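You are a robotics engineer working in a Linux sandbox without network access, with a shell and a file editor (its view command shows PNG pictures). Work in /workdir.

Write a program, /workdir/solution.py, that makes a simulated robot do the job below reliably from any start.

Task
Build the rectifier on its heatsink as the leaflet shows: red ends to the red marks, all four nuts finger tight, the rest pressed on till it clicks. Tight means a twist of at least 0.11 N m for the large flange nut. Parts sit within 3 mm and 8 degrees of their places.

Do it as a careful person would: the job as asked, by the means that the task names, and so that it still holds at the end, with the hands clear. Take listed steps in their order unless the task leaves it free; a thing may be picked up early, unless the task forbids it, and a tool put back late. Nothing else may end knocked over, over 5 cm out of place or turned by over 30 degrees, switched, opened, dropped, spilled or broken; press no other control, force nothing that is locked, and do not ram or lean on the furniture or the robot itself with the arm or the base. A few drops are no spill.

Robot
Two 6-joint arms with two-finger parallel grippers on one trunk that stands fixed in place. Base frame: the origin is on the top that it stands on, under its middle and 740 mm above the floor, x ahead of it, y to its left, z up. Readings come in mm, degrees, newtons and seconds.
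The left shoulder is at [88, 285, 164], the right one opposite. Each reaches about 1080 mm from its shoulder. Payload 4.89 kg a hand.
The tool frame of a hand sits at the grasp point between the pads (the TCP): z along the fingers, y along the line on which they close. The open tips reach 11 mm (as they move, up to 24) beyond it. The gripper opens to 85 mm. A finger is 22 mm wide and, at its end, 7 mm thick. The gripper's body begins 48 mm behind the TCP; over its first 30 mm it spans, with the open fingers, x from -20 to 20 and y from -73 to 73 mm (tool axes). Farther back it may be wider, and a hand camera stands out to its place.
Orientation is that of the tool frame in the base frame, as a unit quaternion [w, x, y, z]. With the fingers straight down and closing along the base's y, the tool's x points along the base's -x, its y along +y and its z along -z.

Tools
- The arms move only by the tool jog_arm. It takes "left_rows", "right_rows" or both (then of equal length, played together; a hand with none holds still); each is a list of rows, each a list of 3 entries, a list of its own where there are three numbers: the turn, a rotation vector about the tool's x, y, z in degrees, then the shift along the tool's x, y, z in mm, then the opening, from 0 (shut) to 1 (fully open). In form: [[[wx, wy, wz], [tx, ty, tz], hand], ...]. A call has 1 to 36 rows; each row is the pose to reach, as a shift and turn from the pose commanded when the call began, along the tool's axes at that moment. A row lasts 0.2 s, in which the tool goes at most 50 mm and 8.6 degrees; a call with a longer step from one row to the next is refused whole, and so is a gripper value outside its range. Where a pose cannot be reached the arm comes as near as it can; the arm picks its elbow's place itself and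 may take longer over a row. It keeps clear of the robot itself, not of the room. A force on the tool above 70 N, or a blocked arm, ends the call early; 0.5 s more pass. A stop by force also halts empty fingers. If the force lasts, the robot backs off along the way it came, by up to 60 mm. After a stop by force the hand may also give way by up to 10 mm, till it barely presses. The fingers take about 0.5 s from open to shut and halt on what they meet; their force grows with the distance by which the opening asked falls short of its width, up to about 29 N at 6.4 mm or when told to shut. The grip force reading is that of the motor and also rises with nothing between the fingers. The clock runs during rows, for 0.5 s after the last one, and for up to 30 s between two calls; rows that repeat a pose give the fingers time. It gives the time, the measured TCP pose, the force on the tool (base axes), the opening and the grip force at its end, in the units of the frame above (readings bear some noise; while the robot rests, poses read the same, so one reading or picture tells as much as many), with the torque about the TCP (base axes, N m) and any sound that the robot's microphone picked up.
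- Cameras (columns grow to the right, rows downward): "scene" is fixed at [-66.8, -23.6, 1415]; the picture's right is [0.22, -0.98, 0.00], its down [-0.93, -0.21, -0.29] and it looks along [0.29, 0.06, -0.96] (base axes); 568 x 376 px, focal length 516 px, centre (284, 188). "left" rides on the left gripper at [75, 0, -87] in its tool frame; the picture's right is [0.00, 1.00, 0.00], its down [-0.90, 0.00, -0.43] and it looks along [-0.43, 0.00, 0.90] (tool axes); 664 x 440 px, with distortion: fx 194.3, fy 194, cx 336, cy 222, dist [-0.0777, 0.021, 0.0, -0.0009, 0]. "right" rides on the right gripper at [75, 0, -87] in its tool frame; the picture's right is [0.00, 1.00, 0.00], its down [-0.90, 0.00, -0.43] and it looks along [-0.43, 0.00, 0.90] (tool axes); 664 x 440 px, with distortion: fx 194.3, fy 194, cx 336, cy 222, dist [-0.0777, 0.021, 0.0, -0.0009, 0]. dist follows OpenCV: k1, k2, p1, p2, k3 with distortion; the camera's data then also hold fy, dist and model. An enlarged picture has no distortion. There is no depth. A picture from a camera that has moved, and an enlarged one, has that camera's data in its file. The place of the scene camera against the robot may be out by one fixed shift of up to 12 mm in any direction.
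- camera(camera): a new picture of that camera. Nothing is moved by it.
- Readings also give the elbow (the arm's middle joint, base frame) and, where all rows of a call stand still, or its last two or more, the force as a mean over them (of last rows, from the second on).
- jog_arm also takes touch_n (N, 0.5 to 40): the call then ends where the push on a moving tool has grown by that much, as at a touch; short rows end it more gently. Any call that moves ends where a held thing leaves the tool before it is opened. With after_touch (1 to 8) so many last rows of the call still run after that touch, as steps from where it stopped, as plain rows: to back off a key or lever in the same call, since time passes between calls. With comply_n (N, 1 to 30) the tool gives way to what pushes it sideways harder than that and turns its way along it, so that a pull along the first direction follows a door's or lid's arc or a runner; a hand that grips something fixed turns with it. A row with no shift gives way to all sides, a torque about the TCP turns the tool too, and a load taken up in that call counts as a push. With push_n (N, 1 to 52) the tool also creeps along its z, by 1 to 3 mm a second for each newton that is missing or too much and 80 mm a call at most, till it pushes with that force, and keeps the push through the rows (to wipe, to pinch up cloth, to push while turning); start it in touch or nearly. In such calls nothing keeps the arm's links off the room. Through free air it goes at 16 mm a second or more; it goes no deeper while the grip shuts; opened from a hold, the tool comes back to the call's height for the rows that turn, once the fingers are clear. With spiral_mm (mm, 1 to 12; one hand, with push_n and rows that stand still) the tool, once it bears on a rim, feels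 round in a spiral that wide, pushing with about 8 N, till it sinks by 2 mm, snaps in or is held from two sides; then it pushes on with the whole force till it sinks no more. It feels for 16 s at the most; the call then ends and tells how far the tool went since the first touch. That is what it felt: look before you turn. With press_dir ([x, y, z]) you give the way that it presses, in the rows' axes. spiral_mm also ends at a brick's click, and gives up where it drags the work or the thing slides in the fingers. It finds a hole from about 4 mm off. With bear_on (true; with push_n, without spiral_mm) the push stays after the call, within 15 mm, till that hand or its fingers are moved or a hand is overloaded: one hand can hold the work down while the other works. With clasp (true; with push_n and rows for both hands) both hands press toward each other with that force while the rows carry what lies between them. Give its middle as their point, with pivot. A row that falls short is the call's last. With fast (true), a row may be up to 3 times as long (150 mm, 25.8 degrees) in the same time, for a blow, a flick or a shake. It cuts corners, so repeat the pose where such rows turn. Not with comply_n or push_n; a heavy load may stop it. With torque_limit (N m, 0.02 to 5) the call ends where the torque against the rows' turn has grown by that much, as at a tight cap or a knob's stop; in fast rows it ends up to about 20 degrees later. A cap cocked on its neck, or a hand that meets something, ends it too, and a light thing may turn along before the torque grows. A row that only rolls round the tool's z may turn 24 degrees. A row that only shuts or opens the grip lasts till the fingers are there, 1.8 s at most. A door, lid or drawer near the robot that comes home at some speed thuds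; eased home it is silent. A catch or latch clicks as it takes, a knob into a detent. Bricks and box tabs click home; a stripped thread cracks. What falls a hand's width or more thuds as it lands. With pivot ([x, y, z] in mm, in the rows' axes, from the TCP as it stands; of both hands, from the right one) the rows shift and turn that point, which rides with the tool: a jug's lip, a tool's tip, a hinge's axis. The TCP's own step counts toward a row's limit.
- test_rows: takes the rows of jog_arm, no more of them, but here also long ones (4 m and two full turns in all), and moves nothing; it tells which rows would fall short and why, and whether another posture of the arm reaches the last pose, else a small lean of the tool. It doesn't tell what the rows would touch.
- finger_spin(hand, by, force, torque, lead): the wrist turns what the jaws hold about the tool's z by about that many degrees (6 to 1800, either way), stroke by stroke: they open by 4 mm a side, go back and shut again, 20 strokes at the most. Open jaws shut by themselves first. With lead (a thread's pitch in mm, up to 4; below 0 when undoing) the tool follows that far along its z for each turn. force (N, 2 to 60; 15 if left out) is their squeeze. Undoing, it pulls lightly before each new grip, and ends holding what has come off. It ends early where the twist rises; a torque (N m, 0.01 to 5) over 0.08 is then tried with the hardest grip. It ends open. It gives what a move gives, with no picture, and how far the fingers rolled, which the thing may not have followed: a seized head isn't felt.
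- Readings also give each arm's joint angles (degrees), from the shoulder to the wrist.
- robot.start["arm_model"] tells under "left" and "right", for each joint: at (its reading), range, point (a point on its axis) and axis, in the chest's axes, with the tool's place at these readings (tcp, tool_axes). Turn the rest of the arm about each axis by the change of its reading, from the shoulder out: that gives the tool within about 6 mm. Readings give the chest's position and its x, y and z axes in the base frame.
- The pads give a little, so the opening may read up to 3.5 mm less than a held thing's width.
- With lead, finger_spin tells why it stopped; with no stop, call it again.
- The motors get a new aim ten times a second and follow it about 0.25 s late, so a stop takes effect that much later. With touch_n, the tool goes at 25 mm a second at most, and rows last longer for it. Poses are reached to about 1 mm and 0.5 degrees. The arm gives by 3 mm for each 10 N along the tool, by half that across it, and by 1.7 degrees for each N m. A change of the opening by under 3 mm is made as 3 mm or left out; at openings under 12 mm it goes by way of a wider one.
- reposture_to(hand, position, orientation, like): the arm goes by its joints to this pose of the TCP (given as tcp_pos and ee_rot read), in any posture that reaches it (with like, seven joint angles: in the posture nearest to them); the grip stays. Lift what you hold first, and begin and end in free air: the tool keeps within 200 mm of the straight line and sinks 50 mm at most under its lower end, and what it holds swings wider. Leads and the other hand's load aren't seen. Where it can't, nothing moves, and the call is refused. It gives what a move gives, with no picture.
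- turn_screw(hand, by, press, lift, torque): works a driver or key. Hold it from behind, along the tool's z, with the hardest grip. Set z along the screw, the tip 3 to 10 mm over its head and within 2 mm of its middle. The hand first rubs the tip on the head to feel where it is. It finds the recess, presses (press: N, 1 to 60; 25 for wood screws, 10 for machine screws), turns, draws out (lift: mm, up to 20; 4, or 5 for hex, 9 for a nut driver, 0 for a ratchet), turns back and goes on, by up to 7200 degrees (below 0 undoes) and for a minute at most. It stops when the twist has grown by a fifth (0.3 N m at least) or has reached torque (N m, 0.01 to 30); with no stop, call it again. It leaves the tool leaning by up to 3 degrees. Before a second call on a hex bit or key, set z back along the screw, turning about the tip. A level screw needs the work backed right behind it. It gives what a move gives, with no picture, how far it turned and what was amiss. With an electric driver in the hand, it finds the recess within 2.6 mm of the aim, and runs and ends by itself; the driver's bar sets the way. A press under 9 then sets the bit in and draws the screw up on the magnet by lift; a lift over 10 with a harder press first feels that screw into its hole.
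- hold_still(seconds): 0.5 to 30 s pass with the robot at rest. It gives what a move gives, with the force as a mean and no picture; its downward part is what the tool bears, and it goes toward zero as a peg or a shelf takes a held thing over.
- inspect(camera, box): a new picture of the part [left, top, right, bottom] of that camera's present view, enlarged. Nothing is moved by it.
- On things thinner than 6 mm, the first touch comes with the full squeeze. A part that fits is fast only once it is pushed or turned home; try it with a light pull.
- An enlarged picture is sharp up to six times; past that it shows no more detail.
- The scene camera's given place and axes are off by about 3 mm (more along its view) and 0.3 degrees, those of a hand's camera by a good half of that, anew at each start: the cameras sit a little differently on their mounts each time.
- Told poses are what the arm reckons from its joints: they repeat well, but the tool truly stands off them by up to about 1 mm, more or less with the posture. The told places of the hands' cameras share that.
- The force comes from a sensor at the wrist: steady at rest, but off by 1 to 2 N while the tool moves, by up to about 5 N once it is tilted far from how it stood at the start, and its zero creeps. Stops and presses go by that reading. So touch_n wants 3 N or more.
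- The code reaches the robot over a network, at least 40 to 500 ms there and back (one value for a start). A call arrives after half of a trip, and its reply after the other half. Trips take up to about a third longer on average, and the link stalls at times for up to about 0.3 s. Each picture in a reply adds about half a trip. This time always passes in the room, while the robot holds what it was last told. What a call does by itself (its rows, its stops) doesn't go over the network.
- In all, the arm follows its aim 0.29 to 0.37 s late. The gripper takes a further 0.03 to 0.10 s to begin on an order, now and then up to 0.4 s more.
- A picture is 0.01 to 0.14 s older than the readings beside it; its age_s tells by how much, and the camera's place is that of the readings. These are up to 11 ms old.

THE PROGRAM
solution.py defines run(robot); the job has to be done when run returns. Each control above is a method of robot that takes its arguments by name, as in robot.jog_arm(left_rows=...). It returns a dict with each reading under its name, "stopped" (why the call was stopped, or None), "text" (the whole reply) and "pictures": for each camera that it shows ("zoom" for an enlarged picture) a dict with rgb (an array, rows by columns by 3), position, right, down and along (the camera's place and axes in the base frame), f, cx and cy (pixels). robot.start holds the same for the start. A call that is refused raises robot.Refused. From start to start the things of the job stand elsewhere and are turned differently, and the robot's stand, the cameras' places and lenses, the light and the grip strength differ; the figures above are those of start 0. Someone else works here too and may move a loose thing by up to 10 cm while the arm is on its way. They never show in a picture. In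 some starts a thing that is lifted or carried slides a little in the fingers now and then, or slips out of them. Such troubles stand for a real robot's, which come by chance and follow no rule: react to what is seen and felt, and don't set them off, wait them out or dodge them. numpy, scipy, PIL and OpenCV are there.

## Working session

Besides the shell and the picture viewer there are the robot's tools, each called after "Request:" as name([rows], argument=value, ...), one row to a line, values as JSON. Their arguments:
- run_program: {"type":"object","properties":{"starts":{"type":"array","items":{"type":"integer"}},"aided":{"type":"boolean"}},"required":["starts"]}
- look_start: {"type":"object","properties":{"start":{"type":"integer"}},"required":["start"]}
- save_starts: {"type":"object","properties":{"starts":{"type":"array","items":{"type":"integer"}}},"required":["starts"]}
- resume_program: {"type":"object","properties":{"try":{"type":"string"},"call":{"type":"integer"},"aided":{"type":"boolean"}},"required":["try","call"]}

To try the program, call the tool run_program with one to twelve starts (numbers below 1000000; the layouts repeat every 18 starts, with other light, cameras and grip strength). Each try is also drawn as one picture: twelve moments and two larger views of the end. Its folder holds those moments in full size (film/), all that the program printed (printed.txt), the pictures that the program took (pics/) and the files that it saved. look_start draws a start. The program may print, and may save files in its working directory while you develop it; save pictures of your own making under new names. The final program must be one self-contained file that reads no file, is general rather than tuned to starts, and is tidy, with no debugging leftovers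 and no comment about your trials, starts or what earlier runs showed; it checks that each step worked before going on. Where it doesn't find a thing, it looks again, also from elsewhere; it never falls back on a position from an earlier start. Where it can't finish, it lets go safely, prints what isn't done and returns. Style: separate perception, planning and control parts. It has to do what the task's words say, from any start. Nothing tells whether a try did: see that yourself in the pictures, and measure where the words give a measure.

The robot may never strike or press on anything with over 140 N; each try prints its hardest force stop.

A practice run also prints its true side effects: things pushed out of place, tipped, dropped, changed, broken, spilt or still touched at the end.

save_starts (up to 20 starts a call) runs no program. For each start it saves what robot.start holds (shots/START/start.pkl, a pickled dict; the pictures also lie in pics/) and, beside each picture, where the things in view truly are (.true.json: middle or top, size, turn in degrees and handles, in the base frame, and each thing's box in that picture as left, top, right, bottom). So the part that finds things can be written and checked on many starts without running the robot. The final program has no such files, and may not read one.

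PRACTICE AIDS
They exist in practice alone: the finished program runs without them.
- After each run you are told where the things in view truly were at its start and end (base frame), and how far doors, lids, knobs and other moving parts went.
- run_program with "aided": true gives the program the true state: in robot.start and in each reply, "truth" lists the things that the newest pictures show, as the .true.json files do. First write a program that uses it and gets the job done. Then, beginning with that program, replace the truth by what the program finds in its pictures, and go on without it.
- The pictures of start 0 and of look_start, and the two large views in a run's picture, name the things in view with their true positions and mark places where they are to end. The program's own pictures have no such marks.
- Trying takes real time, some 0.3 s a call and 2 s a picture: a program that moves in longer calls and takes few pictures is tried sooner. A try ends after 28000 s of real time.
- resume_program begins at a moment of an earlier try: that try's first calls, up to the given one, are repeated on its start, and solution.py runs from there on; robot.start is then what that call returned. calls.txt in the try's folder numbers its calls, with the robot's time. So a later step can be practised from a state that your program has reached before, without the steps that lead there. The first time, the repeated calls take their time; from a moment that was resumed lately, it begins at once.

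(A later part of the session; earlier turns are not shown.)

```bash
cd /workdir; cat src/32_space.py src/36_lookout.py; sed -n 1,110p src/30_kinematics.py; grep -n "DROP\|heatsink\|plan view" runs/028_start86/trace.txt | head -5 | cut -c1-200; tail -n 3 runs/028_start86/.link/* 2>/dev/null | head -5; ls runs/028_start86/.link | head; ls runs/028_start86/pics | tail -5
```

```text
TRAVEL_MARGIN = 18.0
LINK_MARGIN, CAMERA_MARGIN, LOAD_MARGIN = 27.0, 7.0, -10.0
CLUTTER_TOP = 50.0
PARKING = [np.array([swing, 150, 760, 0, 0, 0], float) for swing in (75, 120, 20, -30)]


class Room:
    """What the arms keep clear of: walls (outward normal, offset) and boxes (pose, low, high).
    The `works` are boxes that the hands go near only when they have something to do there."""

    def __init__(self, walls, boxes, works):
        self.normals = np.array([normal for normal, _ in walls], float)
        self.offsets = np.array([offset for _, offset in walls], float)
        self.boxes, self.works = [self._box(*box) for box in boxes], [self._box(*box) for box in works]

    @staticmethod
    def _box(frame, low, high):
        return inverse(frame), np.add(low, high) / 2, np.subtract(high, low) / 2

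    @staticmethod
    def _box_gap(box, spheres):
        back, middle, half = box
        beyond = np.abs(apply(back, spheres[:, :3]) - middle) - half
        return (np.linalg.norm(np.maximum(beyond, 0), axis=1) + np.minimum(beyond.max(1), 0)
                - spheres[:, 3]).min()

    def clearance(self, spheres):
        walls = (self.offsets - spheres[:, :3] @ self.normals.T - spheres[:, 3:]).min()
        return min(walls, *(self._box_gap(box, spheres) for box in self.boxes))

    def headroom(self, spheres):
        """The gap to the work and to whatever may lie on the bench."""
        return min((spheres[:, 2] - spheres[:, 3]).min() - CLUTTER_TOP,
                   *(self._box_gap(box, spheres) for box in self.works))


def unknown_room():
    """The space that is free wherever the heatsink may stand."""
    return Room([(X, 540), (Y, 650), (-Y, 650)], [(np.eye(4), (-600, 200, -700), (-185, 900, 310))],
                [(np.eye(4), (380, -900, 0), (900, 900, 270))])


def known_room(bench):
    """The walls, a cabinet, the neighbour's things and the leaflet, as they stand to the heatsink."""
    x, y = bench.origin[:2, 3]
    leaflet, half = bench.leaflet, LEAFLET_WIDTH / 2 + 6
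    if leaflet is None:
        leaflet, half = bench.origin @ pose((0, 165, -HEATSINK_TOP)), half + 80
    top = max([HEATSINK.high[2]] + [step.place[2, 3] + step.kind.shape.high[2] for step in STEPS[:bench.done]])
    return Room([(X, x + 430), (Y, y + 760)],
                [(pose((x, y, 0)), (-900, 280, -700), (-505, 800, 230)),
                 (pose((x, y, 0)), (100, -1200, 0), (430, -560, 270)),
                 (leaflet @ pose(rotation=turn(X * -30)), (-half, 0, 0), (half, 120, 310))],
                [(bench.heatsink, (-106, -75, -HEATSINK_TOP), (106, 75, top)),
                 *((thing.pose, thing.kind.shape.low, thing.kind.shape.high)
                   for thing in bench.loose if thing.stray)])


def load_spheres(shape, held):
    """Spheres that enclose a shape held at a pose in the tool's frame."""
    size = shape.high - shape.low
    longest, count = size.argmax(), math.ceil(size.max() / 18)
    centres = np.tile(shape.middle, (count, 1))
    centres[:, longest] = shape.low[longest] + size[longest] * (np.arange(count) + 0.5) / count
    size[longest] /= count
    return np.c_[apply(held, centres), np.full(count, np.linalg.norm(size) / 2)]


class Space:
    """The free space of one arm, given the room, the other arm's spheres and what it carries
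    (spheres in the tool's frame)."""

    def __init__(self, linkage, room, other, load=None):
        self.linkage, self.room, self.other = linkage, room, other
        load = np.zeros((0, 4)) if load is None else load
        self.carried = np.vstack([HAND_BEADS, FINGER_BEADS, load])
        self.margins = np.repeat([CAMERA_MARGIN, LINK_MARGIN, LOAD_MARGIN],
                                 [1, len(self.carried) - len(load) - 1, len(load)])

    def _hand(self, tool):
        return np.c_[apply(tool, self.carried[:, :3]), self.carried[:, 3]]

    def gaps(self, posture, travelling=True):
        """The gaps of a posture to the room, the mast, the arms' links and the things below.
        At work, the hand and its load may come near the room and these things."""
        if not self.linkage.allows(posture):
            return np.full(5, -np.inf)
        upper, fore, wrist, _ = self.linkage.spheres(posture)
        hand = self._hand(self.linkage.tool(posture))
        outer = np.vstack([upper[5:], fore, wrist])
        shy = np.vstack([outer, hand]) if travelling else outer
        mast = min(sphere_gap(outer, MAST), sphere_gap(hand, MAST, np.minimum(self.margins, 0)))
        own = min(sphere_gap(wrist, upper) - LINK_MARGIN, sphere_gap(hand, upper, self.margins),
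                  sphere_gap(hand, fore) + 10)
        return np.array([self.room.clearance(shy), mast, own,
                         min(sphere_gap(outer, self.other) - LINK_MARGIN,
                             sphere_gap(hand, self.other, self.margins)),
                         self.room.headroom(shy)])

    def clearance(self, posture, travelling=True):
        return self.gaps(posture, travelling).min()

    def hover(self, tool, way, least):
        """The pose from which the tool goes in: back along a way till it is free to travel."""
        for distance in np.arange(least, 240, 6.0):
            raised = shifted(tool, way * distance)
            there = self._hand(raised)
            if min(self.room.headroom(there), self.room.clearance(there)) > 4:
                break
        return raised

    def steps(self, start, goal, length=42.0, angle=7.5):
        """Postures from start to goal, close enough together to be rows."""
        shares = np.linspace(0, 1, 9)[:, None]
        tools = [self.linkage.tool(p) for p in start + shares * (goal - start)]
        longest = np.max([gap(a, b) for a, b in zip(tools, tools[1:])], 0) * 8
        count = max(1, math.ceil(max(longest[0] / length, longest[1] / angle,
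                                     abs(goal[0] - start[0]) / 9)))
        return start + np.arange(1, count + 1)[:, None] / count * (goal - start)

    def path(self, start, goal):
        """Postures that lead from start to goal with room to spare, or None."""
        needed = np.minimum(TRAVEL_MARGIN, np.minimum(self.gaps(start), self.gaps(goal)) - 2)
        if not np.isfinite(needed).all():
            return None
        for vias in self._detours(start, goal):
            if all((self.gaps(via) >= needed).all() for via in vias):
                corners = [start, *vias, goal]
                postures = np.vstack([self.steps(a, b) for a, b in zip(corners, corners[1:])])
                order = np.argsort(np.arange(len(postures)) % 4, kind="stable")
                if all((self.gaps(p) >= needed).all() for p in postures[order]):
                    return postures
        return None

    @staticmethod
    def _detours(start, goal):
        def raised(posture, height):
            return np.r_[posture[:2], max(posture[2], height), posture[3:]]

        yield []
        top = max(start[2], goal[2])
        for rise in (0, 40, 90, 160):
            yield [raised(start, top + rise), raised(goal, top + rise)]
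        chance = np.random.default_rng(0)
        for attempt in range(400):
            ends = [start, goal] if attempt % 2 else [start + chance.random() * (goal - start)]
            scatter = np.array([12, 90, 70, 10, 10, 0]) * (0.5 + attempt % 160 / 80)
            vias = [end + scatter * chance.normal(size=6) + [0, 0, 40, 0, 0, 0] for end in ends]
            if attempt % 4 == 1:
                vias[0][5], vias[1][5] = start[5], goal[5]
                vias.insert(1, np.r_[vias[0][:5], goal[5]] if attempt % 8 == 1
                            else np.r_[vias[1][:5], start[5]])
            yield vias


LOOKOUT_HEIGHT, LOOKOUT_YAWS = 390.0, (0, 90, -90, 180)
TILE = 280.0


def in_sight(view, spheres, covers, points):
    """Which points on the bench show from above in a hand camera's whole picture."""
    lengths = np.linalg.norm(points - view.eye, axis=1)
    seen = view.contains(view.project(points), 12) & (view.eye[2] - points[:, 2] > 0.68 * lengths)
    centres, radii = spheres[:, :3] - view.eye, spheres[:, 3:] + 12
    below = centres[:, 2] < -60
    along = centres[below] @ unit(points[seen] - view.eye).T
    seen[seen] = ((centres[below] ** 2).sum(1)[:, None] - along ** 2 > radii[below] ** 2).all(0)
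    for shape, where in covers:
        back = inverse(where)
        seen[seen] = ~shape.hides(apply(back, points[seen]), apply(back, view.eye))
    return seen


def seen_from(planner, lenses, side, tool, points):
    """Which points a hand's camera would see with the tool at a pose: none, if it can't be there.
    `lenses` gives for a side the function that predicts its picture."""
    bench, linkage = planner.bench, planner.linkages[side]
    space, posture = Space(linkage, planner.room, planner.parked[side, 0]), linkage.posture(tool)
    if space.clearance(posture) < TRAVEL_MARGIN:
        return np.zeros(len(points), bool)
    spheres = np.vstack([MAST, space.other, *linkage.spheres(posture)[:3]])
    covers = [(fingers_shape(round(FULL_OPENING)), tool), (HEATSINK_BODY, bench.heatsink)]
    covers += [] if bench.leaflet is None else [(LEAFLET, bench.leaflet)]
    return in_sight(lenses[side](tool), spheres, covers, points)


def best_lookout(planner, lenses, used):
    """The side and tool pose, not yet used, from which most is seen of what is still wanted."""
    bench, wanted, options = planner.bench, planner.bench.wanted(), []
    chosen = wanted > 0.01 * wanted.max()
    for side, x, y, yaw in itertools.product(lenses, (-150, -40, 70), range(-360, 481, 120), LOOKOUT_YAWS):
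        tool = pose((*(bench.heatsink[:2, 3] + (x, y)), LOOKOUT_HEIGHT), pointing_down(yaw))
        if all(max(gap(tool, old)) > 20 for old in used):
            seen = seen_from(planner, lenses, side, tool, bench.cells[chosen])
            worth = (1.0 if side == planner.active else 0.8) * (1 - abs(yaw) / 1200)
            options.append((worth * wanted[chosen][seen].sum(), side, tool))
    return max(options, key=lambda option: option[0])[1:]


def best_stands(planner, lenses, spot, reach, bearing):
    """The side and two tool poses that look down on a spot from either side, about along a bearing."""
    points, options = spot + np.c_[np.r_[circle(reach), circle(reach / 2)], np.zeros(48)], []
    for side, yaw, swing, rise, aside in itertools.product(lenses, LOOKOUT_YAWS, (0, 60, 120), (0, 80),
                                                           (0, 0.3)):
        height, rotation = 230 + 1.3 * reach + rise, pointing_down(yaw)
        middle = spot + height * (Z + aside * unit((300, 0.1, 0) - spot * (1, 1, 0)))
        way = 0.17 * height * turn(Z * (bearing + swing)) @ X
        tools = [pose(middle + k * way - lenses[side](pose(rotation=rotation)).eye, rotation) for k in (-1, 1)]
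        seen = np.prod([seen_from(planner, lenses, side, tool, points).mean() for tool in tools])
        cost = (side != planner.active) + abs(yaw) / 180 + swing / 120 + rise / 80 + aside * 3
        options.append((seen * (1 - 0.05 * cost), side, tools))
    seen, side, tools = max(options, key=lambda option: option[0])
    if not seen:
        raise Setback("there is nowhere to look from")
    return side, tools


def tiles_over(points, weights):
    """The corners of the squares that take in most of the weighted points."""
    order = np.argsort(-weights)
    chosen = points[order[:np.searchsorted(np.cumsum(weights[order]), 0.95 * weights.sum()) + 1], :2]
    low, high = chosen.min(0) - 40, chosen.max(0) + 40
    counts = np.ceil((high - low) / TILE).astype(int)
    size = (high - low) / counts
    return low, high, [np.c_[oblong(*size, *(low + size * np.add(index, 0.5))), np.zeros(4)]
                       for index in np.ndindex(*counts)]


# ======================================================================================
# Planning: the arms' postures, clearances and paths
# ======================================================================================

FINGERS_DOWN = np.diag([-1.0, 1.0, -1.0])
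UPPER_ARM, FOREARM, SIDE_STEP, WRIST_STEP, TOOL_LENGTH = 425.0, 392.0, 134.0, 100.0, 242.0


def pointing_down(yaw, lean=0.0):
    """Tool orientation turned by yaw about the vertical and leaned about its closing line."""
    return turn(Z * yaw) @ FINGERS_DOWN @ turn(Y * lean)


def beads(start, end, radius, count):
    return np.c_[np.linspace(start, end, count), np.full(count, radius)]


def sphere_gap(a, b, margins=0.0):
    """The least gap between two sets of spheres, less a margin for each of the first."""
    return (cdist(a[:, :3], b[:, :3]) - (a[:, 3] + margins)[:, None] - b[:, 3]).min()


MAST = np.vstack([beads((0, 0, 0), (0, 0, 70), 52, 3), beads((-85, 0, 100), (48, 0, 100), 32, 7),
                  beads((0, 0, 100), (-240, 0, 1100), 24, 36)])
HAND_BEADS = np.array([(80, 0, -100, 30), (0, 0, -142, 42), (-8, 0, -105, 48), (0, 0, -65, 30),
                       (0, 45, -75, 28), (0, -45, -75, 28), (0, 38, -38, 25), (0, -38, -38, 25)], float)
FINGER_BEADS = np.array([(0, 20, 3, 22), (0, -20, 3, 22)], float)


class Linkage:
    """One arm. A posture is (swing, reach, height, pitch, bend, roll): the first joint, the place
    of the first wrist joint in the arm's plane, and the three angles of the wrist."""

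    def __init__(self, model, chest):
        self.base = np.array(model["point"][0], float) + chest
        self.mirror = np.array([1.0, math.copysign(1, model["axis"][0][2]), 1.0])
        self.limits = np.array([model["range"][k] for k in (0, 1, 3, 4, 5, 6)], float)

    def posture(self, tool):
        """The posture that puts the tool at a pose, or None."""
        along, across = tool[:3, 2] * self.mirror, tool[:3, 0] * self.mirror
        wrist = (tool[:3, 3] - self.base) * self.mirror - TOOL_LENGTH * along
        radius = math.hypot(wrist[0], wrist[1])
        if radius < SIDE_STEP + 10:
            return None
        swing = heading(wrist) - math.degrees(math.asin(SIDE_STEP / radius))
        ahead, side = self._plane(swing)
        bend = -math.asin(np.clip(along @ side, -1, 1))
        hang = along + side * math.sin(bend)
        pitch = math.atan2(-hang @ ahead, -hang[2])
        link = math.cos(pitch) * ahead - math.sin(pitch) * Z
        first = wrist - WRIST_STEP * link
        roll = math.atan2(-np.cross(link, across) @ along, -link @ across)
        return np.array([wrap(swing), first @ ahead, first[2], *np.degrees([pitch, bend, roll])])

    @staticmethod
    def _plane(swing):
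        c, s = math.cos(math.radians(swing)), math.sin(math.radians(swing))
        return np.array([c, s, 0]), np.array([-s, c, 0])

    def joints(self, posture):
        """The six joint angles of a posture, or None beyond the arm's span."""
        swing, reach, height, pitch, bend, roll = posture
        cosine = (reach ** 2 + height ** 2 - UPPER_ARM ** 2 - FOREARM ** 2) / (2 * UPPER_ARM * FOREARM)
        if abs(cosine) > 1:
            return None
        elbow = math.acos(cosine)
        lift = math.atan2(reach, height) - math.atan2(FOREARM * math.sin(elbow), UPPER_ARM + FOREARM * cosine)
        lift, elbow = math.degrees(lift), math.degrees(elbow)
        return np.array([swing, lift, elbow, lift + elbow - pitch, 90 + bend, roll])

    def allows(self, posture):
        joints = None if posture is None else self.joints(posture)
        margin = np.array([2, 2, 1, 2, 2, 2])
        return (joints is not None and joints[2] > 14 and abs(posture[4]) < 66
                and np.all(joints > self.limits[:, 0] + margin)
                and np.all(joints < self.limits[:, 1] - margin))

    def _wrist(self, posture):
        ahead, side = self._plane(posture[0])
        pitch, bend, roll = np.radians(posture[3:])
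        link = math.cos(pitch) * ahead - math.sin(pitch) * Z
        along = -(math.sin(pitch) * ahead + math.cos(pitch) * Z) * math.cos(bend) - side * math.sin(bend)
        across = -link * math.cos(roll) - np.cross(along, link) * math.sin(roll)
        return ahead, side, link, along, across, posture[1] * ahead + posture[2] * Z

    def tool(self, posture):
        _, side, link, along, across, first = self._wrist(posture)
        point = first + SIDE_STEP * side + WRIST_STEP * link + TOOL_LENGTH * along
        along, across = along * self.mirror, across * self.mirror
        return pose(self.base + point * self.mirror, np.array([across, np.cross(along, across), along]).T)

    def spheres(self, posture):
        """The arm as spheres: (base and upper arm, elbow and forearm, wrist, hand)."""
        ahead, side, link, along, _, first = self._wrist(posture)
        lift = math.radians(self.joints(posture)[1])
        elbow = UPPER_ARM * (math.sin(lift) * ahead + math.cos(lift) * Z)
        second, third = first + SIDE_STEP * side, first + SIDE_STEP * side + WRIST_STEP * link
        groups = [np.vstack([beads(-self.base[2] * Z, -67 * Z, 74, 3), beads(-24 * Z, 20 * Z, 58, 2),
                             beads(40 * side, 158 * side, 61, 4),
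                             beads(138 * side, elbow + 138 * side, 53, 11)]),
                  np.vstack([beads(elbow + 20 * side, elbow + 150 * side, 58, 4),
                             beads(elbow + 7 * side, first + 7 * side, 41, 12)]),
                  np.vstack([beads(first - 6 * side, second, 42, 5), beads(second - 20 * link, third, 42, 5),
                             beads(third - 20 * along, third + 70 * along, 42, 4)])]
        for group in groups:
            group[:, :3] = self.base + group[:, :3] * self.mirror
        return (*groups, np.c_[apply(self.tool(posture), HAND_BEADS[:, :3]), HAND_BEADS[:, 3]])


5:[  19.1] plan view 3 right [274.5, -40.1, 390.0] 0 [  60. -420.] [540. 420.] 6
15:[  37.9] DROP nut 1 [319.65, 98.3, 76.01]
18:[  44.3] plan view 14 right [275.2, -73.8, 389.8] 0 [  -6. -534.] [575. 406.] 12
29:[  76.2] plan view 31 right [384.1, -75.0, 390.1] 0 [  94. -534.] [575. 406.] 8
40:[ 109.4] plan view 44 right [274.4, 164.2, 390.5] 0 [  -5. -194.] [574. 406.] 9
==> runs/028_start86/.link/answer0 <==
{"stopped": null, "text": "clock: 0.0\nleft_tcp_pos: [511.2, 231.6, 337.2]\nleft_ee_rot: [0.0, 0.0, 1.0, 0.0]\nleft_wrist_force: [0.0, 0.0, 0.0]\nleft_ft_torque: [0.0, 0.0, 0.0]\nleft_grip_width: 85.0\nleft_finger_force: 0.1\nleft_joint angles: [6.8, -2.9, 0.0, 94.3, 91.4, 90.0, 6.7]\nleft_elbow: [37.8, 415.9, 588.2]\nright_tcp_pos: [548.2, -238.3, 279.7]\nright_ee_rot: [0.0, 0.0, 1.0, 0.0]\nright_wrist_force: [0.0, 0.0, 0.0]\nright_ft_torque: [0.0, 0.0, 0.0]\nright_grip_width: 85.0\nright_finger_force: 0.1\nright_joint angles: [5.5, 2.3, 0.0, 97.5, 99.8, 90.0, 5.5]\nright_elbow: [76.1, -410.9, 589.0]\nchest position: [0.1, -0.1, 164.0]\nchest axes: [[1.0, 0.0, 0.0], [0.0, 1.0, 0.0], [0.0, 0.0, 1.0]]", "clock": 0.0, "left_tcp_pos": [511.2, 231.6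, 337.2], "left_ee_rot": [0.0, 0.0, 1.0, 0.0], "left_wrist_force": [0.0, 0.0, 0.0], "left_ft_torque": [0.0, 0.0, 0.0], "left_grip_width": 85.0, "left_finger_force": 0.1, "left_joint angles": [6.8, -2.9, 0.0, 94.3, 91.4, 90.0, 6.7], "left_elbow": [37.8, 415.9, 588.2], "right_tcp_pos": [548.2, -238.3, 279.7], "right_ee_rot": [0.0, 0.0, 1.0, 0.0], "right_wrist_force": [0.0, 0.0, 0.0], "right_ft_torque": [0.0, 0.0, 0.0], "right_grip_width": 85.0, "right_finger_force": 0.1, "right_joint angles": [5.5, 2.3, 0.0, 97.5, 99.8, 90.0, 5.5], "right_elbow": [76.1, -410.9, 589.0], "chest position": [0.1, -0.1, 164.0], "chest axes": [[1.0, 0.0, 0.0], [0.0, 1.0, 0.0], [0.0, 0.0, 1.0]], "truth": [{"name": "red sleeved link", "centre": [236.0, 241.0, 21.0], "size": [140.0, 24.0, 42.0], "yaw": 175.0, "tilt": 0, "foot_top_z": [0.0, 42.0]}, {"name": "black sleeved link", "centre": [454.0, 276.0, 21.0], "size": [140.0, 24.0, 42.0], "yaw": -152.0, "tilt": 0, "foot_top_z": [0.0, 42.0]}, {"name": "diode module", "centre": [152.0, -205.0, 18.0], "size": [34.0, 94.0, 36.0], "yaw": 158.0, "tilt": 0, "foot_top_z": [0.0, 37.0]}, {"name": "large flange nut", "centre": [434.0, -143.0, 6.0], "size": [18.0, 18.0, 11.0], "yaw": 1.0, "tilt": 0, "foot_top_z": [0.0, 11.0]}, {"name": "large flange nut", "centre": [462.0, -257.0, 6.0], "size": [18.0, 18.0, 11.0], "yaw": 58.0, "tilt": 0, "foot_top_z": [0.0, 11.0]}, {"name": "diode module", "centre": [197.0, 74.0, 18.0], "size": [34.0, 94.0, 36.0], "yaw": 3.0, "tilt": 0, "foot_top_z": [0.0, 37.0]}, {"name": "large flange nut", "centre": [185.0, -89.0, 6.0], "size": [18.0, 18.0, 11.0], "yaw": 50.0, "tilt": 0, "foot_top_z": [0.0, 11.0]}, {"name": "large flange nut", "centre": [524.0, -361.0, 6.0], "size": [18.0, 18.0, 11.0], "yaw": -60.0, "tilt": 0, "foot_top_z":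 [0.0, 11.0]}, {"name": "terminal boot", "centre": [336.0, -314.0, 14.0], "size": [12.0, 28.0, 28.0], "yaw": 59.0, "tilt": 0, "foot_top_z": [0.0, 28.0]}, {"name": "current sensor", "centre": [183.0, -22.0, 9.0], "size": [22.0, 38.0, 17.0], "yaw": 90.0, "tilt": 0, "foot_top_z": [0.0, 17.0]}, {"name": "thermal switch", "centre": [343.0, -276.0, 10.0], "size": [16.0, 16.0, 19.0], "yaw": 16.0, "tilt": 0, "foot_top_z": [0.0, 19.0]}, {"name": "snubber capacitor", "centre": [408.0, -227.0, 13.0], "size": [14.0, 31.0, 26.0], "yaw": 49.0, "tilt": 0, "foot_top_z": [0.0, 26.0]}, {"name": "leaflet", "centre": [601.0, -87.0, 133.0], "size": [420.0, 193.0, 265.0], "yaw": -90.0, "tilt": 0, "foot_top_z": [0.0, 265.0]}, {"name": "link rest", "centre": [410.0, 160.0, 7.0], "size": [102.0, 100.0, 14.0], "yaw": -90.0, "tilt": 0, "foot_top_z": [0.0, 14.0]}, {"name": "finned heatsink", "centre": [315.0, -75.0, 33.0], "size": [200.0, 130.0, 49.0], "yaw": -90.0, "tilt": 0, "foot_top_z": [8.0, 57.0]}], "pictures": {"scene": "pics/000_scene", "right": "pics/000_right", "left": "pics/000_left"}, "arm_model": {"left": {"at": [6.76, -2.94, 0.0, 94.28, 91.37, 90.0, 6.73], "range": [[-170.0, 170.0], [-95.0, 112.0], [0.0, 0.0], [2.0, 164.0], [-66.0, 273.0], [-170.0, 170.0], [-175.0, 175.0]], "point": [[60.0, 420.0, 0.0], [43.7, 283.0, 0.0], [43.7, 283.0, 0.0], [37.5, 415.6, 424.5], [426.7, 369.5, 415.3], [411.8, 243.3, 415.3], [511.1, 231.6, 315.3]], "axis": [[0.0, 0.0, -1.0], [0.1178, 0.993, 0.0], [0.0, 0.0, 0.0], [0.1178, 0.993, 0.0], [-0.1178, -0.993, 0.0], [0.993, -0.1178, 0.0005], [-0.0005, 0.0001, 1.0]], "slides": [false, false, false, false, false, false, false], "tcp": [511.2, 231.5, 173.3], "tool_axes": [[-1.0, 0.0005, -0.0005], [0.0005, 1.0, -0.0001], [0.0005, -0.0001, -1.0]]}, "right": {"at":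 [5.5, 2.31, 0.0, 97.52, 99.84, 90.0, 5.49], "range": [[-170.0, 170.0], [-95.0, 112.0], [0.0, 0.0], [2.0, 164.0], [-66.0, 273.0], [-170.0, 170.0], [-175.0, 175.0]], "point": [[60.0, -420.0, 0.0], [46.8, -282.6, 0.0], [46.8, -282.6, 0.0], [76.4, -411.4, 424.7], [460.8, -374.4, 357.8], [448.7, -248.0, 357.8], [548.2, -238.4, 257.8]], "axis": [[0.0, 0.0, 1.0], [-0.0958, 0.9954, 0.0], [0.0, 0.0, 0.0], [-0.0958, 0.9954, 0.0], [0.0958, -0.9954, 0.0], [-0.9954, -0.0958, -0.0002], [0.0002, 0.0001, -1.0]], "slides": [false, false, false, false, false, false, false], "tcp": [548.2, -238.3, 115.7], "tool_axes": [[-1.0, -0.0002, -0.0002], [-0.0002, 1.0, 0.0001], [0.0002, 0.0001, -1.0]]}}}
==> runs/028_start86/.link/answer1 <==
{"stopped": null, "text": "clock: 1.2\nleft_tcp_pos: [511.1, 231.5, 389.9]\nleft_ee_rot: [0.001, 0.0, 1.0, 0.0]\nleft_wrist_force: [0.1, -0.1, 0.1]\nleft_ft_torque: [0.01, 0.03, -0.01]\nleft_grip_width: 85.0\nleft_finger_force: 0.1\nleft_joint angles: [6.8, -2.7, 0.0, 86.3, 83.8, 90.0, 6.7]\nleft_elbow: [39.9, 415.1, 589.1]\nright_tcp_pos: [548.3, -238.3, 279.7]\nright_ee_rot: [0.0, 0.0, 1.0, 0.0]\nright_wrist_force: [0.3, -0.2, -0.1]\nright_ft_torque: [0.02, 0.05, -0.01]\nright_grip_width: 85.0\nright_finger_force: 0.0\nright_joint angles: [5.5, 2.3, 0.0, 97.5, 99.8, 90.0, 5.5]\nright_elbow: [76.1, -410.9, 589.0]\nleft joints allow a turn about the tool's z of: [180.0, -160.0]\nchest position: [0.1, -0.1, 164.0]\nchest axes: [[1.0, 0.0, 0.0], [0.0, 1.0, 0.0], [0.0, 0.0, 1.0]]", "clock": 1.2, "left_tcp_pos": [511.1, 231.5, 389.9], "left_ee_rot": [0.001, 0.0, 1.0, 0.0], "left_wrist_force": [0.1, -0.1, 0.1], "left_ft_torque": [0.01, 0.03, -0.01], "left_grip_width": 85.0, "left_finger_force": 0.1, "left_joint angles": [6.8, -2.7, 0.0, 86.3, 83.8, 90.0, 6.7], "left_elbow":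 [39.9, 415.1, 589.1], "right_tcp_pos": [548.3, -238.3, 279.7], "right_ee_rot": [0.0, 0.0, 1.0, 0.0], "right_wrist_force": [0.3, -0.2, -0.1], "right_ft_torque": [0.02, 0.05, -0.01], "right_grip_width": 85.0, "right_finger_force": 0.0, "right_joint angles": [5.5, 2.3, 0.0, 97.5, 99.8, 90.0, 5.5], "right_elbow": [76.1, -410.9, 589.0], "left joints allow a turn about the tool's z of": [180.0, -160.0], "chest position": [0.1, -0.1, 164.0], "chest axes": [[1.0, 0.0, 0.0], [0.0, 1.0, 0.0], [0.0, 0.0, 1.0]], "truth": [{"name": "red sleeved link", "centre": [236.0, 241.0, 21.0], "size": [140.0, 24.0, 42.0], "yaw": 175.0, "tilt": 0, "foot_top_z": [0.0, 42.0]}, {"name": "black sleeved link", "centre": [454.0, 276.0, 21.0], "size": [140.0, 24.0, 42.0], "yaw": -152.0, "tilt": 0, "foot_top_z": [0.0, 42.0]}, {"name": "diode module", "centre": [152.0, -205.0, 18.0], "size": [34.0, 94.0, 36.0], "yaw": 158.0, "tilt": 0, "foot_top_z": [0.0, 37.0]}, {"name": "large flange nut", "centre": [434.0, -143.0, 6.0], "size": [18.0, 18.0, 11.0], "yaw": 1.0, "tilt": 0, "foot_top_z": [0.0, 11.0]}, {"name": "large flange nut", "centre": [462.0, -257.0, 6.0], "size": [18.0, 18.0, 11.0], "yaw": 58.0, "tilt": 0, "foot_top_z": [0.0, 11.0]}, {"name": "diode module", "centre": [197.0, 74.0, 18.0], "size": [34.0, 94.0, 36.0], "yaw": 3.0, "tilt": 0, "foot_top_z": [0.0, 37.0]}, {"name": "large flange nut", "centre": [185.0, -89.0, 6.0], "size": [18.0, 18.0, 11.0], "yaw": 50.0, "tilt": 0, "foot_top_z": [0.0, 11.0]}, {"name": "large flange nut", "centre": [524.0, -361.0, 6.0], "size": [18.0, 18.0, 11.0], "yaw": -60.0, "tilt": 0, "foot_top_z": [0.0, 11.0]}, {"name": "terminal boot", "centre": [336.0, -314.0, 14.0], "size": [12.0, 28.0, 28.0], "yaw": 59.0, "tilt": 0, "foot_top_z": [0.0, 28.0]}, {"name": "current sensor",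 "centre": [183.0, -22.0, 9.0], "size": [22.0, 38.0, 17.0], "yaw": 90.0, "tilt": 0, "foot_top_z": [0.0, 17.0]}, {"name": "thermal switch", "centre": [343.0, -276.0, 10.0], "size": [16.0, 16.0, 19.0], "yaw": 16.0, "tilt": 0, "foot_top_z": [0.0, 19.0]}, {"name": "snubber capacitor", "centre": [408.0, -227.0, 13.0], "size": [14.0, 31.0, 26.0], "yaw": 49.0, "tilt": 0, "foot_top_z": [0.0, 26.0]}, {"name": "leaflet", "centre": [601.0, -87.0, 133.0], "size": [420.0, 193.0, 265.0], "yaw": -90.0, "tilt": 0, "foot_top_z": [0.0, 265.0]}, {"name": "finned heatsink", "centre": [315.0, -75.0, 33.0], "size": [200.0, 130.0, 49.0], "yaw": -90.0, "tilt": 0, "foot_top_z": [8.0, 57.0]}, {"name": "link rest", "centre": [410.0, 160.0, 7.0], "size": [102.0, 100.0, 14.0], "yaw": -90.0, "tilt": 0, "foot_top_z": [0.0, 14.0]}], "pictures": {}}
==> runs/028_start86/.link/answer10 <==
answer0
answer1
answer10
answer100
answer101
answer102
answer103
answer104
answer105
answer106
493_zoom.png
497_zoom.json
497_zoom.png
499_zoom.json
499_zoom.png
```

```bash
cd /workdir; cat dev/lib.py; cat dev/p4.py | head -40; sed -n 60,264p src/34_moves.py
```

```text
import glob,pickle,json,sys,time
from PIL import Image
for _f in sorted(glob.glob('/workdir/src/*.py')):
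    exec(compile(open(_f).read(),_f,'exec'))
np.set_printoptions(precision=2,suppress=True,linewidth=200)
def overlay(view,items,scale=1,covers=()):
    im=cv2.resize(view.rgb,None,fx=scale,fy=scale,interpolation=cv2.INTER_CUBIC) if scale!=1 else view.rgb.copy()
    for shape,T in items:
        m=EdgeMatch(view,shape,T,2,covers)
        for p,o,s in zip(view.project(m.points),m.offset,m.strength):
            c=(0,255,0) if s>0.1 and abs(o)<1.2 else (255,0,255)
            cv2.circle(im,tuple(int(round(v*16)) for v in ((p+.5)*scale-.5)),16,c,-1,cv2.LINE_AA,4)
    return im
def sheet(ims,out,cols=3,scale=0.7,labels=None,rot=True):
    from PIL import ImageDraw
    w,h=int(664*scale),int(441*scale)
    W=Image.new('RGB',(w*cols,h*((len(ims)+cols-1)//cols)))
    for k,p in enumerate(ims):
        im=Image.fromarray(p)
        if rot: im=im.rotate(180)
        s=min(w/im.width,h/im.height); im=im.resize((int(im.width*s),int(im.height*s)),Image.LANCZOS)
        ImageDraw.Draw(im).text((3,3),str(labels[k]) if labels else str(k),fill=(255,255,0))
        W.paste(im,((k%cols)*w,(k//cols)*h))
    W.save('/workdir/v/'+out)
def loadpic(path):
    p=json.load(open(path[:-4]+'.json')); p['rgb']=np.array(Image.open(path).convert('RGB')); return p
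def flat(x,y,yaw,z=0): return pose((x,y,z),turn((0,0,yaw)))
def bundle(groups,mount=None,reaches=(14,10,8,6,5,4,3,3,2,2,2),free_mount=True,view_sigma=0.3,verbose=True):
    """groups: list of dict(make=fn(params)->Shape, params=dict, fixed=set, pose=T, views=[View], sig=6 sigmas)"""
    mount=np.eye(4) if mount is None else mount
    for g in groups:
        g.setdefault('p0',dict(g['params'])); g.setdefault('T0',g['pose'].copy())
        for v in g['views']:
            if not hasattr(v,'told0'): v.told0=v.told.copy()
    for it,reach in enumerate(reaches):
        rows=[];n=6;off=[]
        for g in groups:
            g['keys']=[k for k in g['params'] if k not in g.get('fixed',())] if it>=g.get('wait',2) else []
            off.append(n); n+=6+len(g['keys'])+3*len(g['views'])
        H=np.zeros((n,n)); b=np.zeros(n)
        ms=np.array([1.7]*3+[.17]*3) if free_mount else np.full(6,1e-4)
        H[:6,:6]+=np.diag(1/ms**2)
        if free_mount: b[:6]-=np.r_[mount[:3,3],turn_vector(mount)]/ms**2
        for g,o in zip(groups,off):
            sh=g['make'](g['params']); g['shape']=sh; K=g['keys']; T=g['pose']
            D=[]
            for k in K:
                q=dict(g['params']); q[k]+=0.01
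                dc=(g['make'](q).corners-sh.corners)/0.01
                D.append((dc[sh.start]*(1-sh.share[:,None])+dc[sh.end]*sh.share[:,None])@T[:3,:3].T)
            sig=np.array(g.get('sig',[3,3,.7,.1,.1,3])); e=np.r_[T[:3,3]-g['T0'][:3,3],turn_vector(T[:3,:3]@g['T0'][:3,:3].T)]
            H[o:o+6,o:o+6]+=np.diag(1/sig**2); b[o:o+6]-=e/sig**2
            for j,k in enumerate(K):
                H[o+6+j,o+6+j]+=1/1.0**2; b[o+6+j]-=(g['params'][k]-g['p0'][k])/1.0**2
            g['res']=[]
            for vi,v in enumerate(g['views']):
                v.mount=mount; m=EdgeMatch(v,sh,T,reach); ov=o+6+len(K)+3*vi
                H[ov:ov+3,ov:ov+3]+=np.eye(3)/view_sigma**2; b[ov:ov+3]-=(v.told[:3,3]-v.told0[:3,3])/view_sigma**2
                if not m.count: continue
                J=np.zeros((m.count,n)); J[:,:6]=m.mount_jacobian(); Jp=m.pose_jacobian(T[:3,3]); J[:,o:o+6]=Jp; J[:,ov:ov+3]=-Jp[:,:3]
                for j in range(len(K)): J[:,o+6+j]=(Jp[:,:3]*D[j][m.index]).sum(1)
                w=m.weights(reach)/max(1,reach/2)**2*0.3
                H+=J.T@(J*w[:,None]); b+=J.T@(w*m.offset)
                g['res'].append(round(float(((np.abs(m.offset)<1)&(m.strength>0.1)).mean()),2))
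        x=np.linalg.solve(H,b); C=np.sqrt(np.diag(np.linalg.inv(H)))
        mount=mount@pose(x[:3],turn(x[3:6]))
        for g,o in zip(groups,off):
            g['pose']=nudged(g['pose'],x[o:o+6],g['pose'][:3,3]); K=g['keys']
            g['sd']={k:C[o+6+j] for j,k in enumerate(K)}
            for j,k in enumerate(K): g['params'][k]+=x[o+6+j]
            for vi,v in enumerate(g['views']):
                ov=o+6+len(K)+3*vi; v.told=shifted(v.told,x[ov:ov+3]); v.mount=mount
    if verbose:
        print('mount',mount[:3,3],turn_vector(mount))
        for g in groups:
            print(g.get('name'),g['pose'][:3,3],turn_vector(g['pose']),g['res'])
            print('   ',', '.join(f"{k}={g['params'][k]:.2f}({g['sd'].get(k,0):.2f})" for k in g['params']))
            if verbose>1: print('    view shifts',[list((v.told[:3,3]-v.told0[:3,3]).round(1).tolist()) for v in g['views']])
    return mount
def ortho(view,T,z,xr,yr,res=0.2):
    Xg,Yg=np.meshgrid(np.arange(xr[0],xr[1],res),np.arange(yr[1],yr[0],-res))
    P=apply(T,np.stack([Xg,Yg,np.full_like(Xg,z)],-1))
    im=cv2.remap(view.rgb,view.project(P).astype('f4'),None,cv2.INTER_LINEAR)
    for k in range(int(np.ceil(xr[0]/10))*10,int(xr[1])+1,10):
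        c=int((k-xr[0])/res); cv2.line(im,(c,0),(c,8),(255,255,0)); cv2.putText(im,str(k),(c-8,20),0,0.33,(255,255,0))
    for k in range(int(np.ceil(yr[0]/10))*10,int(yr[1])+1,10):
        r=int((yr[1]-k)/res); cv2.line(im,(0,r),(8,r),(255,255,0)); cv2.putText(im,str(k),(10,r+4),0,0.33,(255,255,0))
    return im
def mkview(e):
    v=View.__new__(View); v.__dict__.update(e['view'])
    if 'jpg' in e['view']: v.rgb=np.ascontiguousarray(cv2.imdecode(v.jpg,1)[...,::-1])
    v.height,v.width=v.rgb.shape[:2]
    v.smooth=cv2.GaussianBlur(v.rgb.astype(np.float32),(0,0),0.8); return v
def loadlog(run):
    return pickle.load(open(glob.glob(f'/workdir/runs/{run:03d}_*/log.pkl')[0],'rb'))
def kind_of(tag): return [k for k in KINDS if k.name in tag][0]
exec(open('/workdir/dev/truth.py').read().split("if __name__")[0])
def surveylog(s): return pickle.load(open(glob.glob(f'/workdir/runs/01[56]_start{s}/log.pkl')[0],'rb'))
def plans(s,res=0.7):
    L=surveylog(s); out=[]
    for k,y in ((0,-130),(7,330)):
        out.append(PlanView([mkview(e) for e in L[k:k+7]],np.array([-30,y-400.]),np.array([570,y+400.]),res))
    return out
def u8(a): return np.clip(a,0,255).astype(np.uint8)
def true_pose(t,kind):
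    T=flat(0,0,t['yaw']); c=np.array(t['centre'],float); m=kind.shape.middle.copy(); 
    T[:3,3]=c-T[:3,:3]@m; T[2,3]=0 if c[2]<kind.shape.middle[2]+2 else T[2,3]
    return T
def log_of(run,start): return pickle.load(open(glob.glob(f'/workdir/runs/{run:03d}_start{start}/log.pkl')[0],'rb'))
__name__='x'; exec(open('/workdir/dev/p1.py').read())
def why(b,thing,top=3):
    kind=thing.kind; P=Planner(b,LK,'right',LK['right'].posture(pose((275,-60,390),pointing_down(0)))); rows=[]; obs=b.obstacles(thing)
    for gi,grip in enumerate(kind.grips):
      for sign in (1,-1):
        for slant in range(-180,180,15):
            R=grip_rotation(grip,sign,slant)
            for side in P._rough_costs(thing.pose,grip,R,True):
                for h in P._usable(holds(kind,grip,sign,slant),thing.pose,thing.pose,None):
                    T=thing.pose@h.tool; lk=LK[side]; e=Space(lk,P.room,P.parked[side,0]); l=Space(lk,P.room,P.parked[side,0],h.load)
                    g=np.min([e.gaps(lk.posture(T),False),e.gaps(lk.posture(e.hover(T,-T[:3,2],60)),False),l.gaps(lk.posture(l.hover(T,Z,40)),False)],0)
                    hand=hand_shape(round(grip.width+7)); gs=[shape_gap(hand,T,s,p,7.0) for s,p in obs]
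                    rows.append((min(g.min()-6,min(gs)-2),side,gi,sign,slant,g.round(),round(min(gs),1),int(np.argmin(gs)),round(angle_between(T[:3,2],-Z))))
    rows.sort(key=lambda r:-r[0])
    print('   heatsink',b.heatsink[:2,3].round(),'thing',thing.middle.round(),round(heading(thing.pose[:3,1])),len(rows),'ok',sum(r[0]>0 for r in rows))
    for r in rows[:top]: print('     ',round(r[0],1),*r[1:])
def state(run,start,call):
    st=pickle.load(open(glob.glob(f'/workdir/runs/{run:03d}_start{start}*/states.pkl')[0],'rb')); st=st[max(c for c in st if c<=call)]
    b=Bench(st['H']); b.leaflet=st['leaflet']; b.done=st['done']; b.looks[:]=st['looks']; b.loose=[Thing(kind_of(k),*r) for k,*r in st['loose']]; return b

class Move:
    """One arm takes a thing in a hold and brings it to a goal, while the other is parked."""

    def __init__(self, side, parking, hold, opening, goal, cost, final):
        self.side, self.parking, self.hold, self.opening = side, parking, hold, opening
        self.goal, self.cost, self.final = goal, cost, final


class Planner:
    """Chooses arms, holds and spots. `active` is the side that is out, `posture` its posture."""

    def __init__(self, bench, linkages, active, posture):
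        self.bench, self.linkages, self.active, self.posture = bench, linkages, active, posture
        self.room = known_room(bench)
        self.parked = {(side, k): np.vstack(linkages[other_side(side)].spheres(parking))
                       for side in linkages for k, parking in enumerate(PARKING)}

    def direct(self, thing, step):
        """The move that takes a thing straight to its place, or None."""
        return self._best_move(thing, self._places(step), step)

    def righting(self, thing):
        """A move that leaves a tumbled thing upright, or else on its side, or None."""
        kind, up = thing.kind, thing.pose[2, :3]
        for lie in sorted(kind.ups, key=lambda lie: -lie[2]):
            if lie[2] > up[2] + 0.5 and angle_between(lie, up) < 125:
                move = self._best_move(thing, self._spots(thing, release_up(kind, lie, up)))
                if move:
                    return move
        return None

    def relay(self, thing, step):
        """A move that rights a thing, or sets it down where it can be righted or taken to its place."""
        lie = nearest_lie(thing.kind, thing.pose)
        follow = functools.partial(self.direct, step=step) if lie is Z else self.righting
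        return self.righting(thing) or self._best_move(thing, self._spots(thing, lie), follow=follow)

    def clear_away(self, thing):
        """A neighbour of a thing that can't be taken, and a move that takes it out of the way."""
        neighbours = [(shape_gap(thing.kind.shape, thing.pose, kind.shape, other.pose, 60), other)
                      for kind in KINDS if kind.grips for other in self.bench.known(kind) if other is not thing]
        for distance, other in sorted(neighbours, key=lambda pair: pair[0]):
            move = distance < 60 and self._best_move(other, self._spots(other, nearest_lie(other.kind, other.pose)))
            if move:
                return other, move
        return None, None

    def unload(self, side, parking, hold, where):
        """The pose on the bench in which to let go of a part that is held at a pose: at rest on a
        free spot if that can be done, else there as it hangs, else straight below."""
        thing, obstacles = Thing(hold.kind, where), self.bench.obstacles()
        for up in (nearest_lie(hold.kind, where), -hold.tool[:3, 2]):
            for _, goal in sorted(self._spots(thing, up, 0), key=lambda goal: goal[0] + gap(goal[1], where)[1] / 40):
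                if self._station(side, parking, hold, goal, obstacles)[0] < math.inf:
                    return goal
        return shifted(where, -Z * thing.hull[:, 2].min())

    def working_pose(self, side, parking, step, height, opening):
        """The best pose with the finger tips at a height over the place of a step."""
        grip, place = Grip(X, opening, (0, 0, 0), 0, 0), self.bench.place(step)
        options = []
        for yaw in range(0, 360, 180 if step.kind is SENSOR else 30):
            tool = pose((0, 0, height + tip_reach(opening)), pointing_down(yaw + 90))
            cost, _ = self._station(side, parking, Hold(step.kind, grip, tool), place, self.bench.obstacles(), (0,))
            roll = self.linkages[side].posture(place @ tool)[5] if cost < math.inf else 0
            options.append((cost, abs(roll), yaw, place @ tool))
        cost, *_, tool = min(options)
        if cost == math.inf:
            raise Setback("there is no room to work on it")
        return tool

    def _places(self, step):
        """The poses that the part may have in its place."""
        period = 30 if step.kind.round else step.kind.period
        return [(0.0, self.bench.place(step) @ pose(rotation=turn(Z * yaw))) for yaw in range(0, 360, period)]

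    def _spots(self, thing, up, least_way=60):
        """Free poses on the bench, each with a cost: best in the middle and not far away."""
        bench, shape, spots = self.bench, thing.kind.shape, []
        cells = bench.cells[(bench.looks > 0) & (bench.odds == 1)]
        way = np.linalg.norm(cells[:, :2] - thing.middle[:2], axis=1)
        costs = np.linalg.norm((cells[:, :2] - (350, 0)) / (60, 150), axis=1) + way / 200
        taken = np.vstack([apply(where, other.points)[::5, :2] for other, where in bench.obstacles(thing)])
        for k in np.argsort(costs):
            if (way[k] >= least_way and all(np.linalg.norm(cells[k] - spot) > 60 for _, spot in spots)
                    and np.linalg.norm(taken - cells[k, :2], axis=1).min() > shape.radius * 0.8 + 30
                    and not self._under_leaflet(cells[k])):
                spots.append((costs[k], cells[k]))
            if len(spots) == 6:
                break
        return [(cost, resting(thing.kind, up, yaw, spot)) for cost, spot in spots for yaw in range(0, 360, 45)]

    def _under_leaflet(self, point):
        return self.room.clearance(np.r_[point + 30 * Z, 0][None]) < 30

    def _best_move(self, thing, goals, step=None, follow=None):
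        """The cheapest move of a thing to one of the goals (cost, pose). With a step, the goals
        are its places. `follow` plans a next move, which has to be possible from the goal."""
        obstacles, best = self.bench.obstacles(thing), None
        take = functools.lru_cache(maxsize=None)(
            lambda side, parking, hold: self._station(side, parking, hold, thing.pose, obstacles))
        follows = functools.lru_cache(maxsize=None)(
            lambda number: self._follows(thing, goals[number][1], follow))
        options = self._options(thing, goals, step)
        for parking in range(len(PARKING)):
            for least, side, orientation, number in options:
                if best and least > best.cost - 0.2 or not best and follows.cache_info().misses > 5:
                    break
                goal = goals[number][1]
                for hold in self._usable(holds(*orientation), thing.pose, goal, step):
                    cost, opening = take(side, parking, hold)
                    cost += least + hold.cost
                    if cost < (best.cost if best else math.inf):
                        cost += self._station(side, parking, hold, goal, obstacles, (10, 6), step)[0]
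                    if cost < (best.cost if best else math.inf) and (not follow or follows(number)):
                        best = Move(side, parking, hold, opening, goal, cost, step is not None)
            if best:
                break
        return best

    @staticmethod
    def _follows(thing, where, follow):
        there, thing.pose = thing.pose, where
        move = follow(thing)
        thing.pose = there
        return move is not None

    @staticmethod
    def _usable(candidates, start, goal, step):
        """The best hold of each sideways shift that keeps the tips off what the part rests on.
        Where it is only set down on the bench, they may touch that a little before it does."""
        best, least = {}, 1.8 if step else -2.0
        for hold in candidates:
            shift = round((hold.tool[:3, 3] - hold.grip.middle) @ hold.tool[:3, 0])
            if shift not in best and hold.tip_height(start) > 1.8 and hold.tip_height(goal) > least:
                best[shift] = hold
        return [hold for shift, hold in best.items() if not (shift and step and step.kind.round)]

    def _options(self, thing, goals, step):
        """(least cost, side, orientation of the hold, number of the goal), cheapest first."""
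        kind, options = thing.kind, []
        for (rank, grip), sign in itertools.product(enumerate(kind.grips), (1, -1)):
            for slant in (0,) if step else range(-180, 180, 15):
                rotation = grip_rotation(grip, sign, slant)
                orientation = (kind, grip, sign, slant)
                starts = self._rough_costs(thing.pose, grip, rotation, True)
                for number, (cost, goal) in enumerate(goals if starts else ()):
                    ends = self._rough_costs(goal, grip, rotation, False)
                    options += [(cost + starts[side] + ends[side] + (rank // 6 if kind.round else rank),
                                 side, orientation, number) for side in starts if side in ends]
        return sorted(options, key=lambda option: option[0])

    def _rough_costs(self, where, grip, rotation, first):
        """For the arms that can reach a grip: the cost of leaning, of rolling and of getting there."""
        rotation = where[:3, :3] @ rotation
        if -rotation[2, 2] < math.cos(math.radians(GREATEST_LEAN)) or abs(rotation[2, 1]) > 0.72:
            return {}
        lean = angle_between(rotation[:, 2], -Z)
        tool = pose(apply(where, grip.middle) - 18 * rotation[:, 2], rotation)
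        costs = {}
        for side, linkage in self.linkages.items():
            posture = linkage.posture(tool)
            if linkage.allows(posture):
                costs[side] = lean / 8 + (posture[5] / 130) ** 2
                if first:
                    costs[side] += abs(posture[5] - self.posture[5]) / 150 if side == self.active else 2.0
                    costs[side] += 3 * max(0.0, -rotation[2, 0])
        return costs

    def _station(self, side, parking, hold, where, obstacles, plays=(16, 11, 7), step=None):
        """The cost of taking or leaving a part at a pose (inf where that can't be done), and the
        opening to do it with: the part's width and the greatest play that there is room for."""
        tool, linkage = where @ hold.tool, self.linkages[side]
        empty = Space(linkage, self.room, self.parked[side, parking])
        loaded = Space(linkage, self.room, self.parked[side, parking], hold.load)
        posture = linkage.posture(tool)
        room = empty.clearance(posture, False)
        if room > LEAST_ROOM:
            room = min(room, empty.clearance(linkage.posture(empty.hover(tool, -tool[:3, 2], 60)), False),
                       loaded.clearance(linkage.posture(loaded.hover(tool, Z, 40)), False))
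        mishaps = self.bench.mishaps_near(side, tool)
        if room <= LEAST_ROOM or mishaps > 1:
            return math.inf, None
        cost = 5 * ramp(room, 22, LEAST_ROOM) ** 2 + 5 * mishaps
        if step and step.fastening == "screw":
            sweep = min(empty.clearance(np.r_[posture[:5], roll * linkage.mirror[1]], False) for roll in SPIN_ROLLS)
            cost += 12 * ramp(sweep, 20, -10)
        options = [(math.inf, None)]
        for rank, play in enumerate(plays):
            opening = min(FULL_OPENING, round(hold.grip.width + play))
            hand = hand_shape(opening)
            nearest = min(apply(tool, hand.hull[hand.hull[:, 2] < -10])[:, 2].min() - 4,
                          *(shape_gap(hand, tool, shape, there, 7.0) for shape, there in obstacles))
            if nearest > LEAST_GAP:
                options.append((cost + 0.7 * rank + 4 * ramp(nearest, 6, LEAST_GAP) * (not step), opening))
            if nearest > (LEAST_GAP if step else 6):
                break
        return min(options)


def other_side(side):
    return "left" if side == "right" else "right"
```

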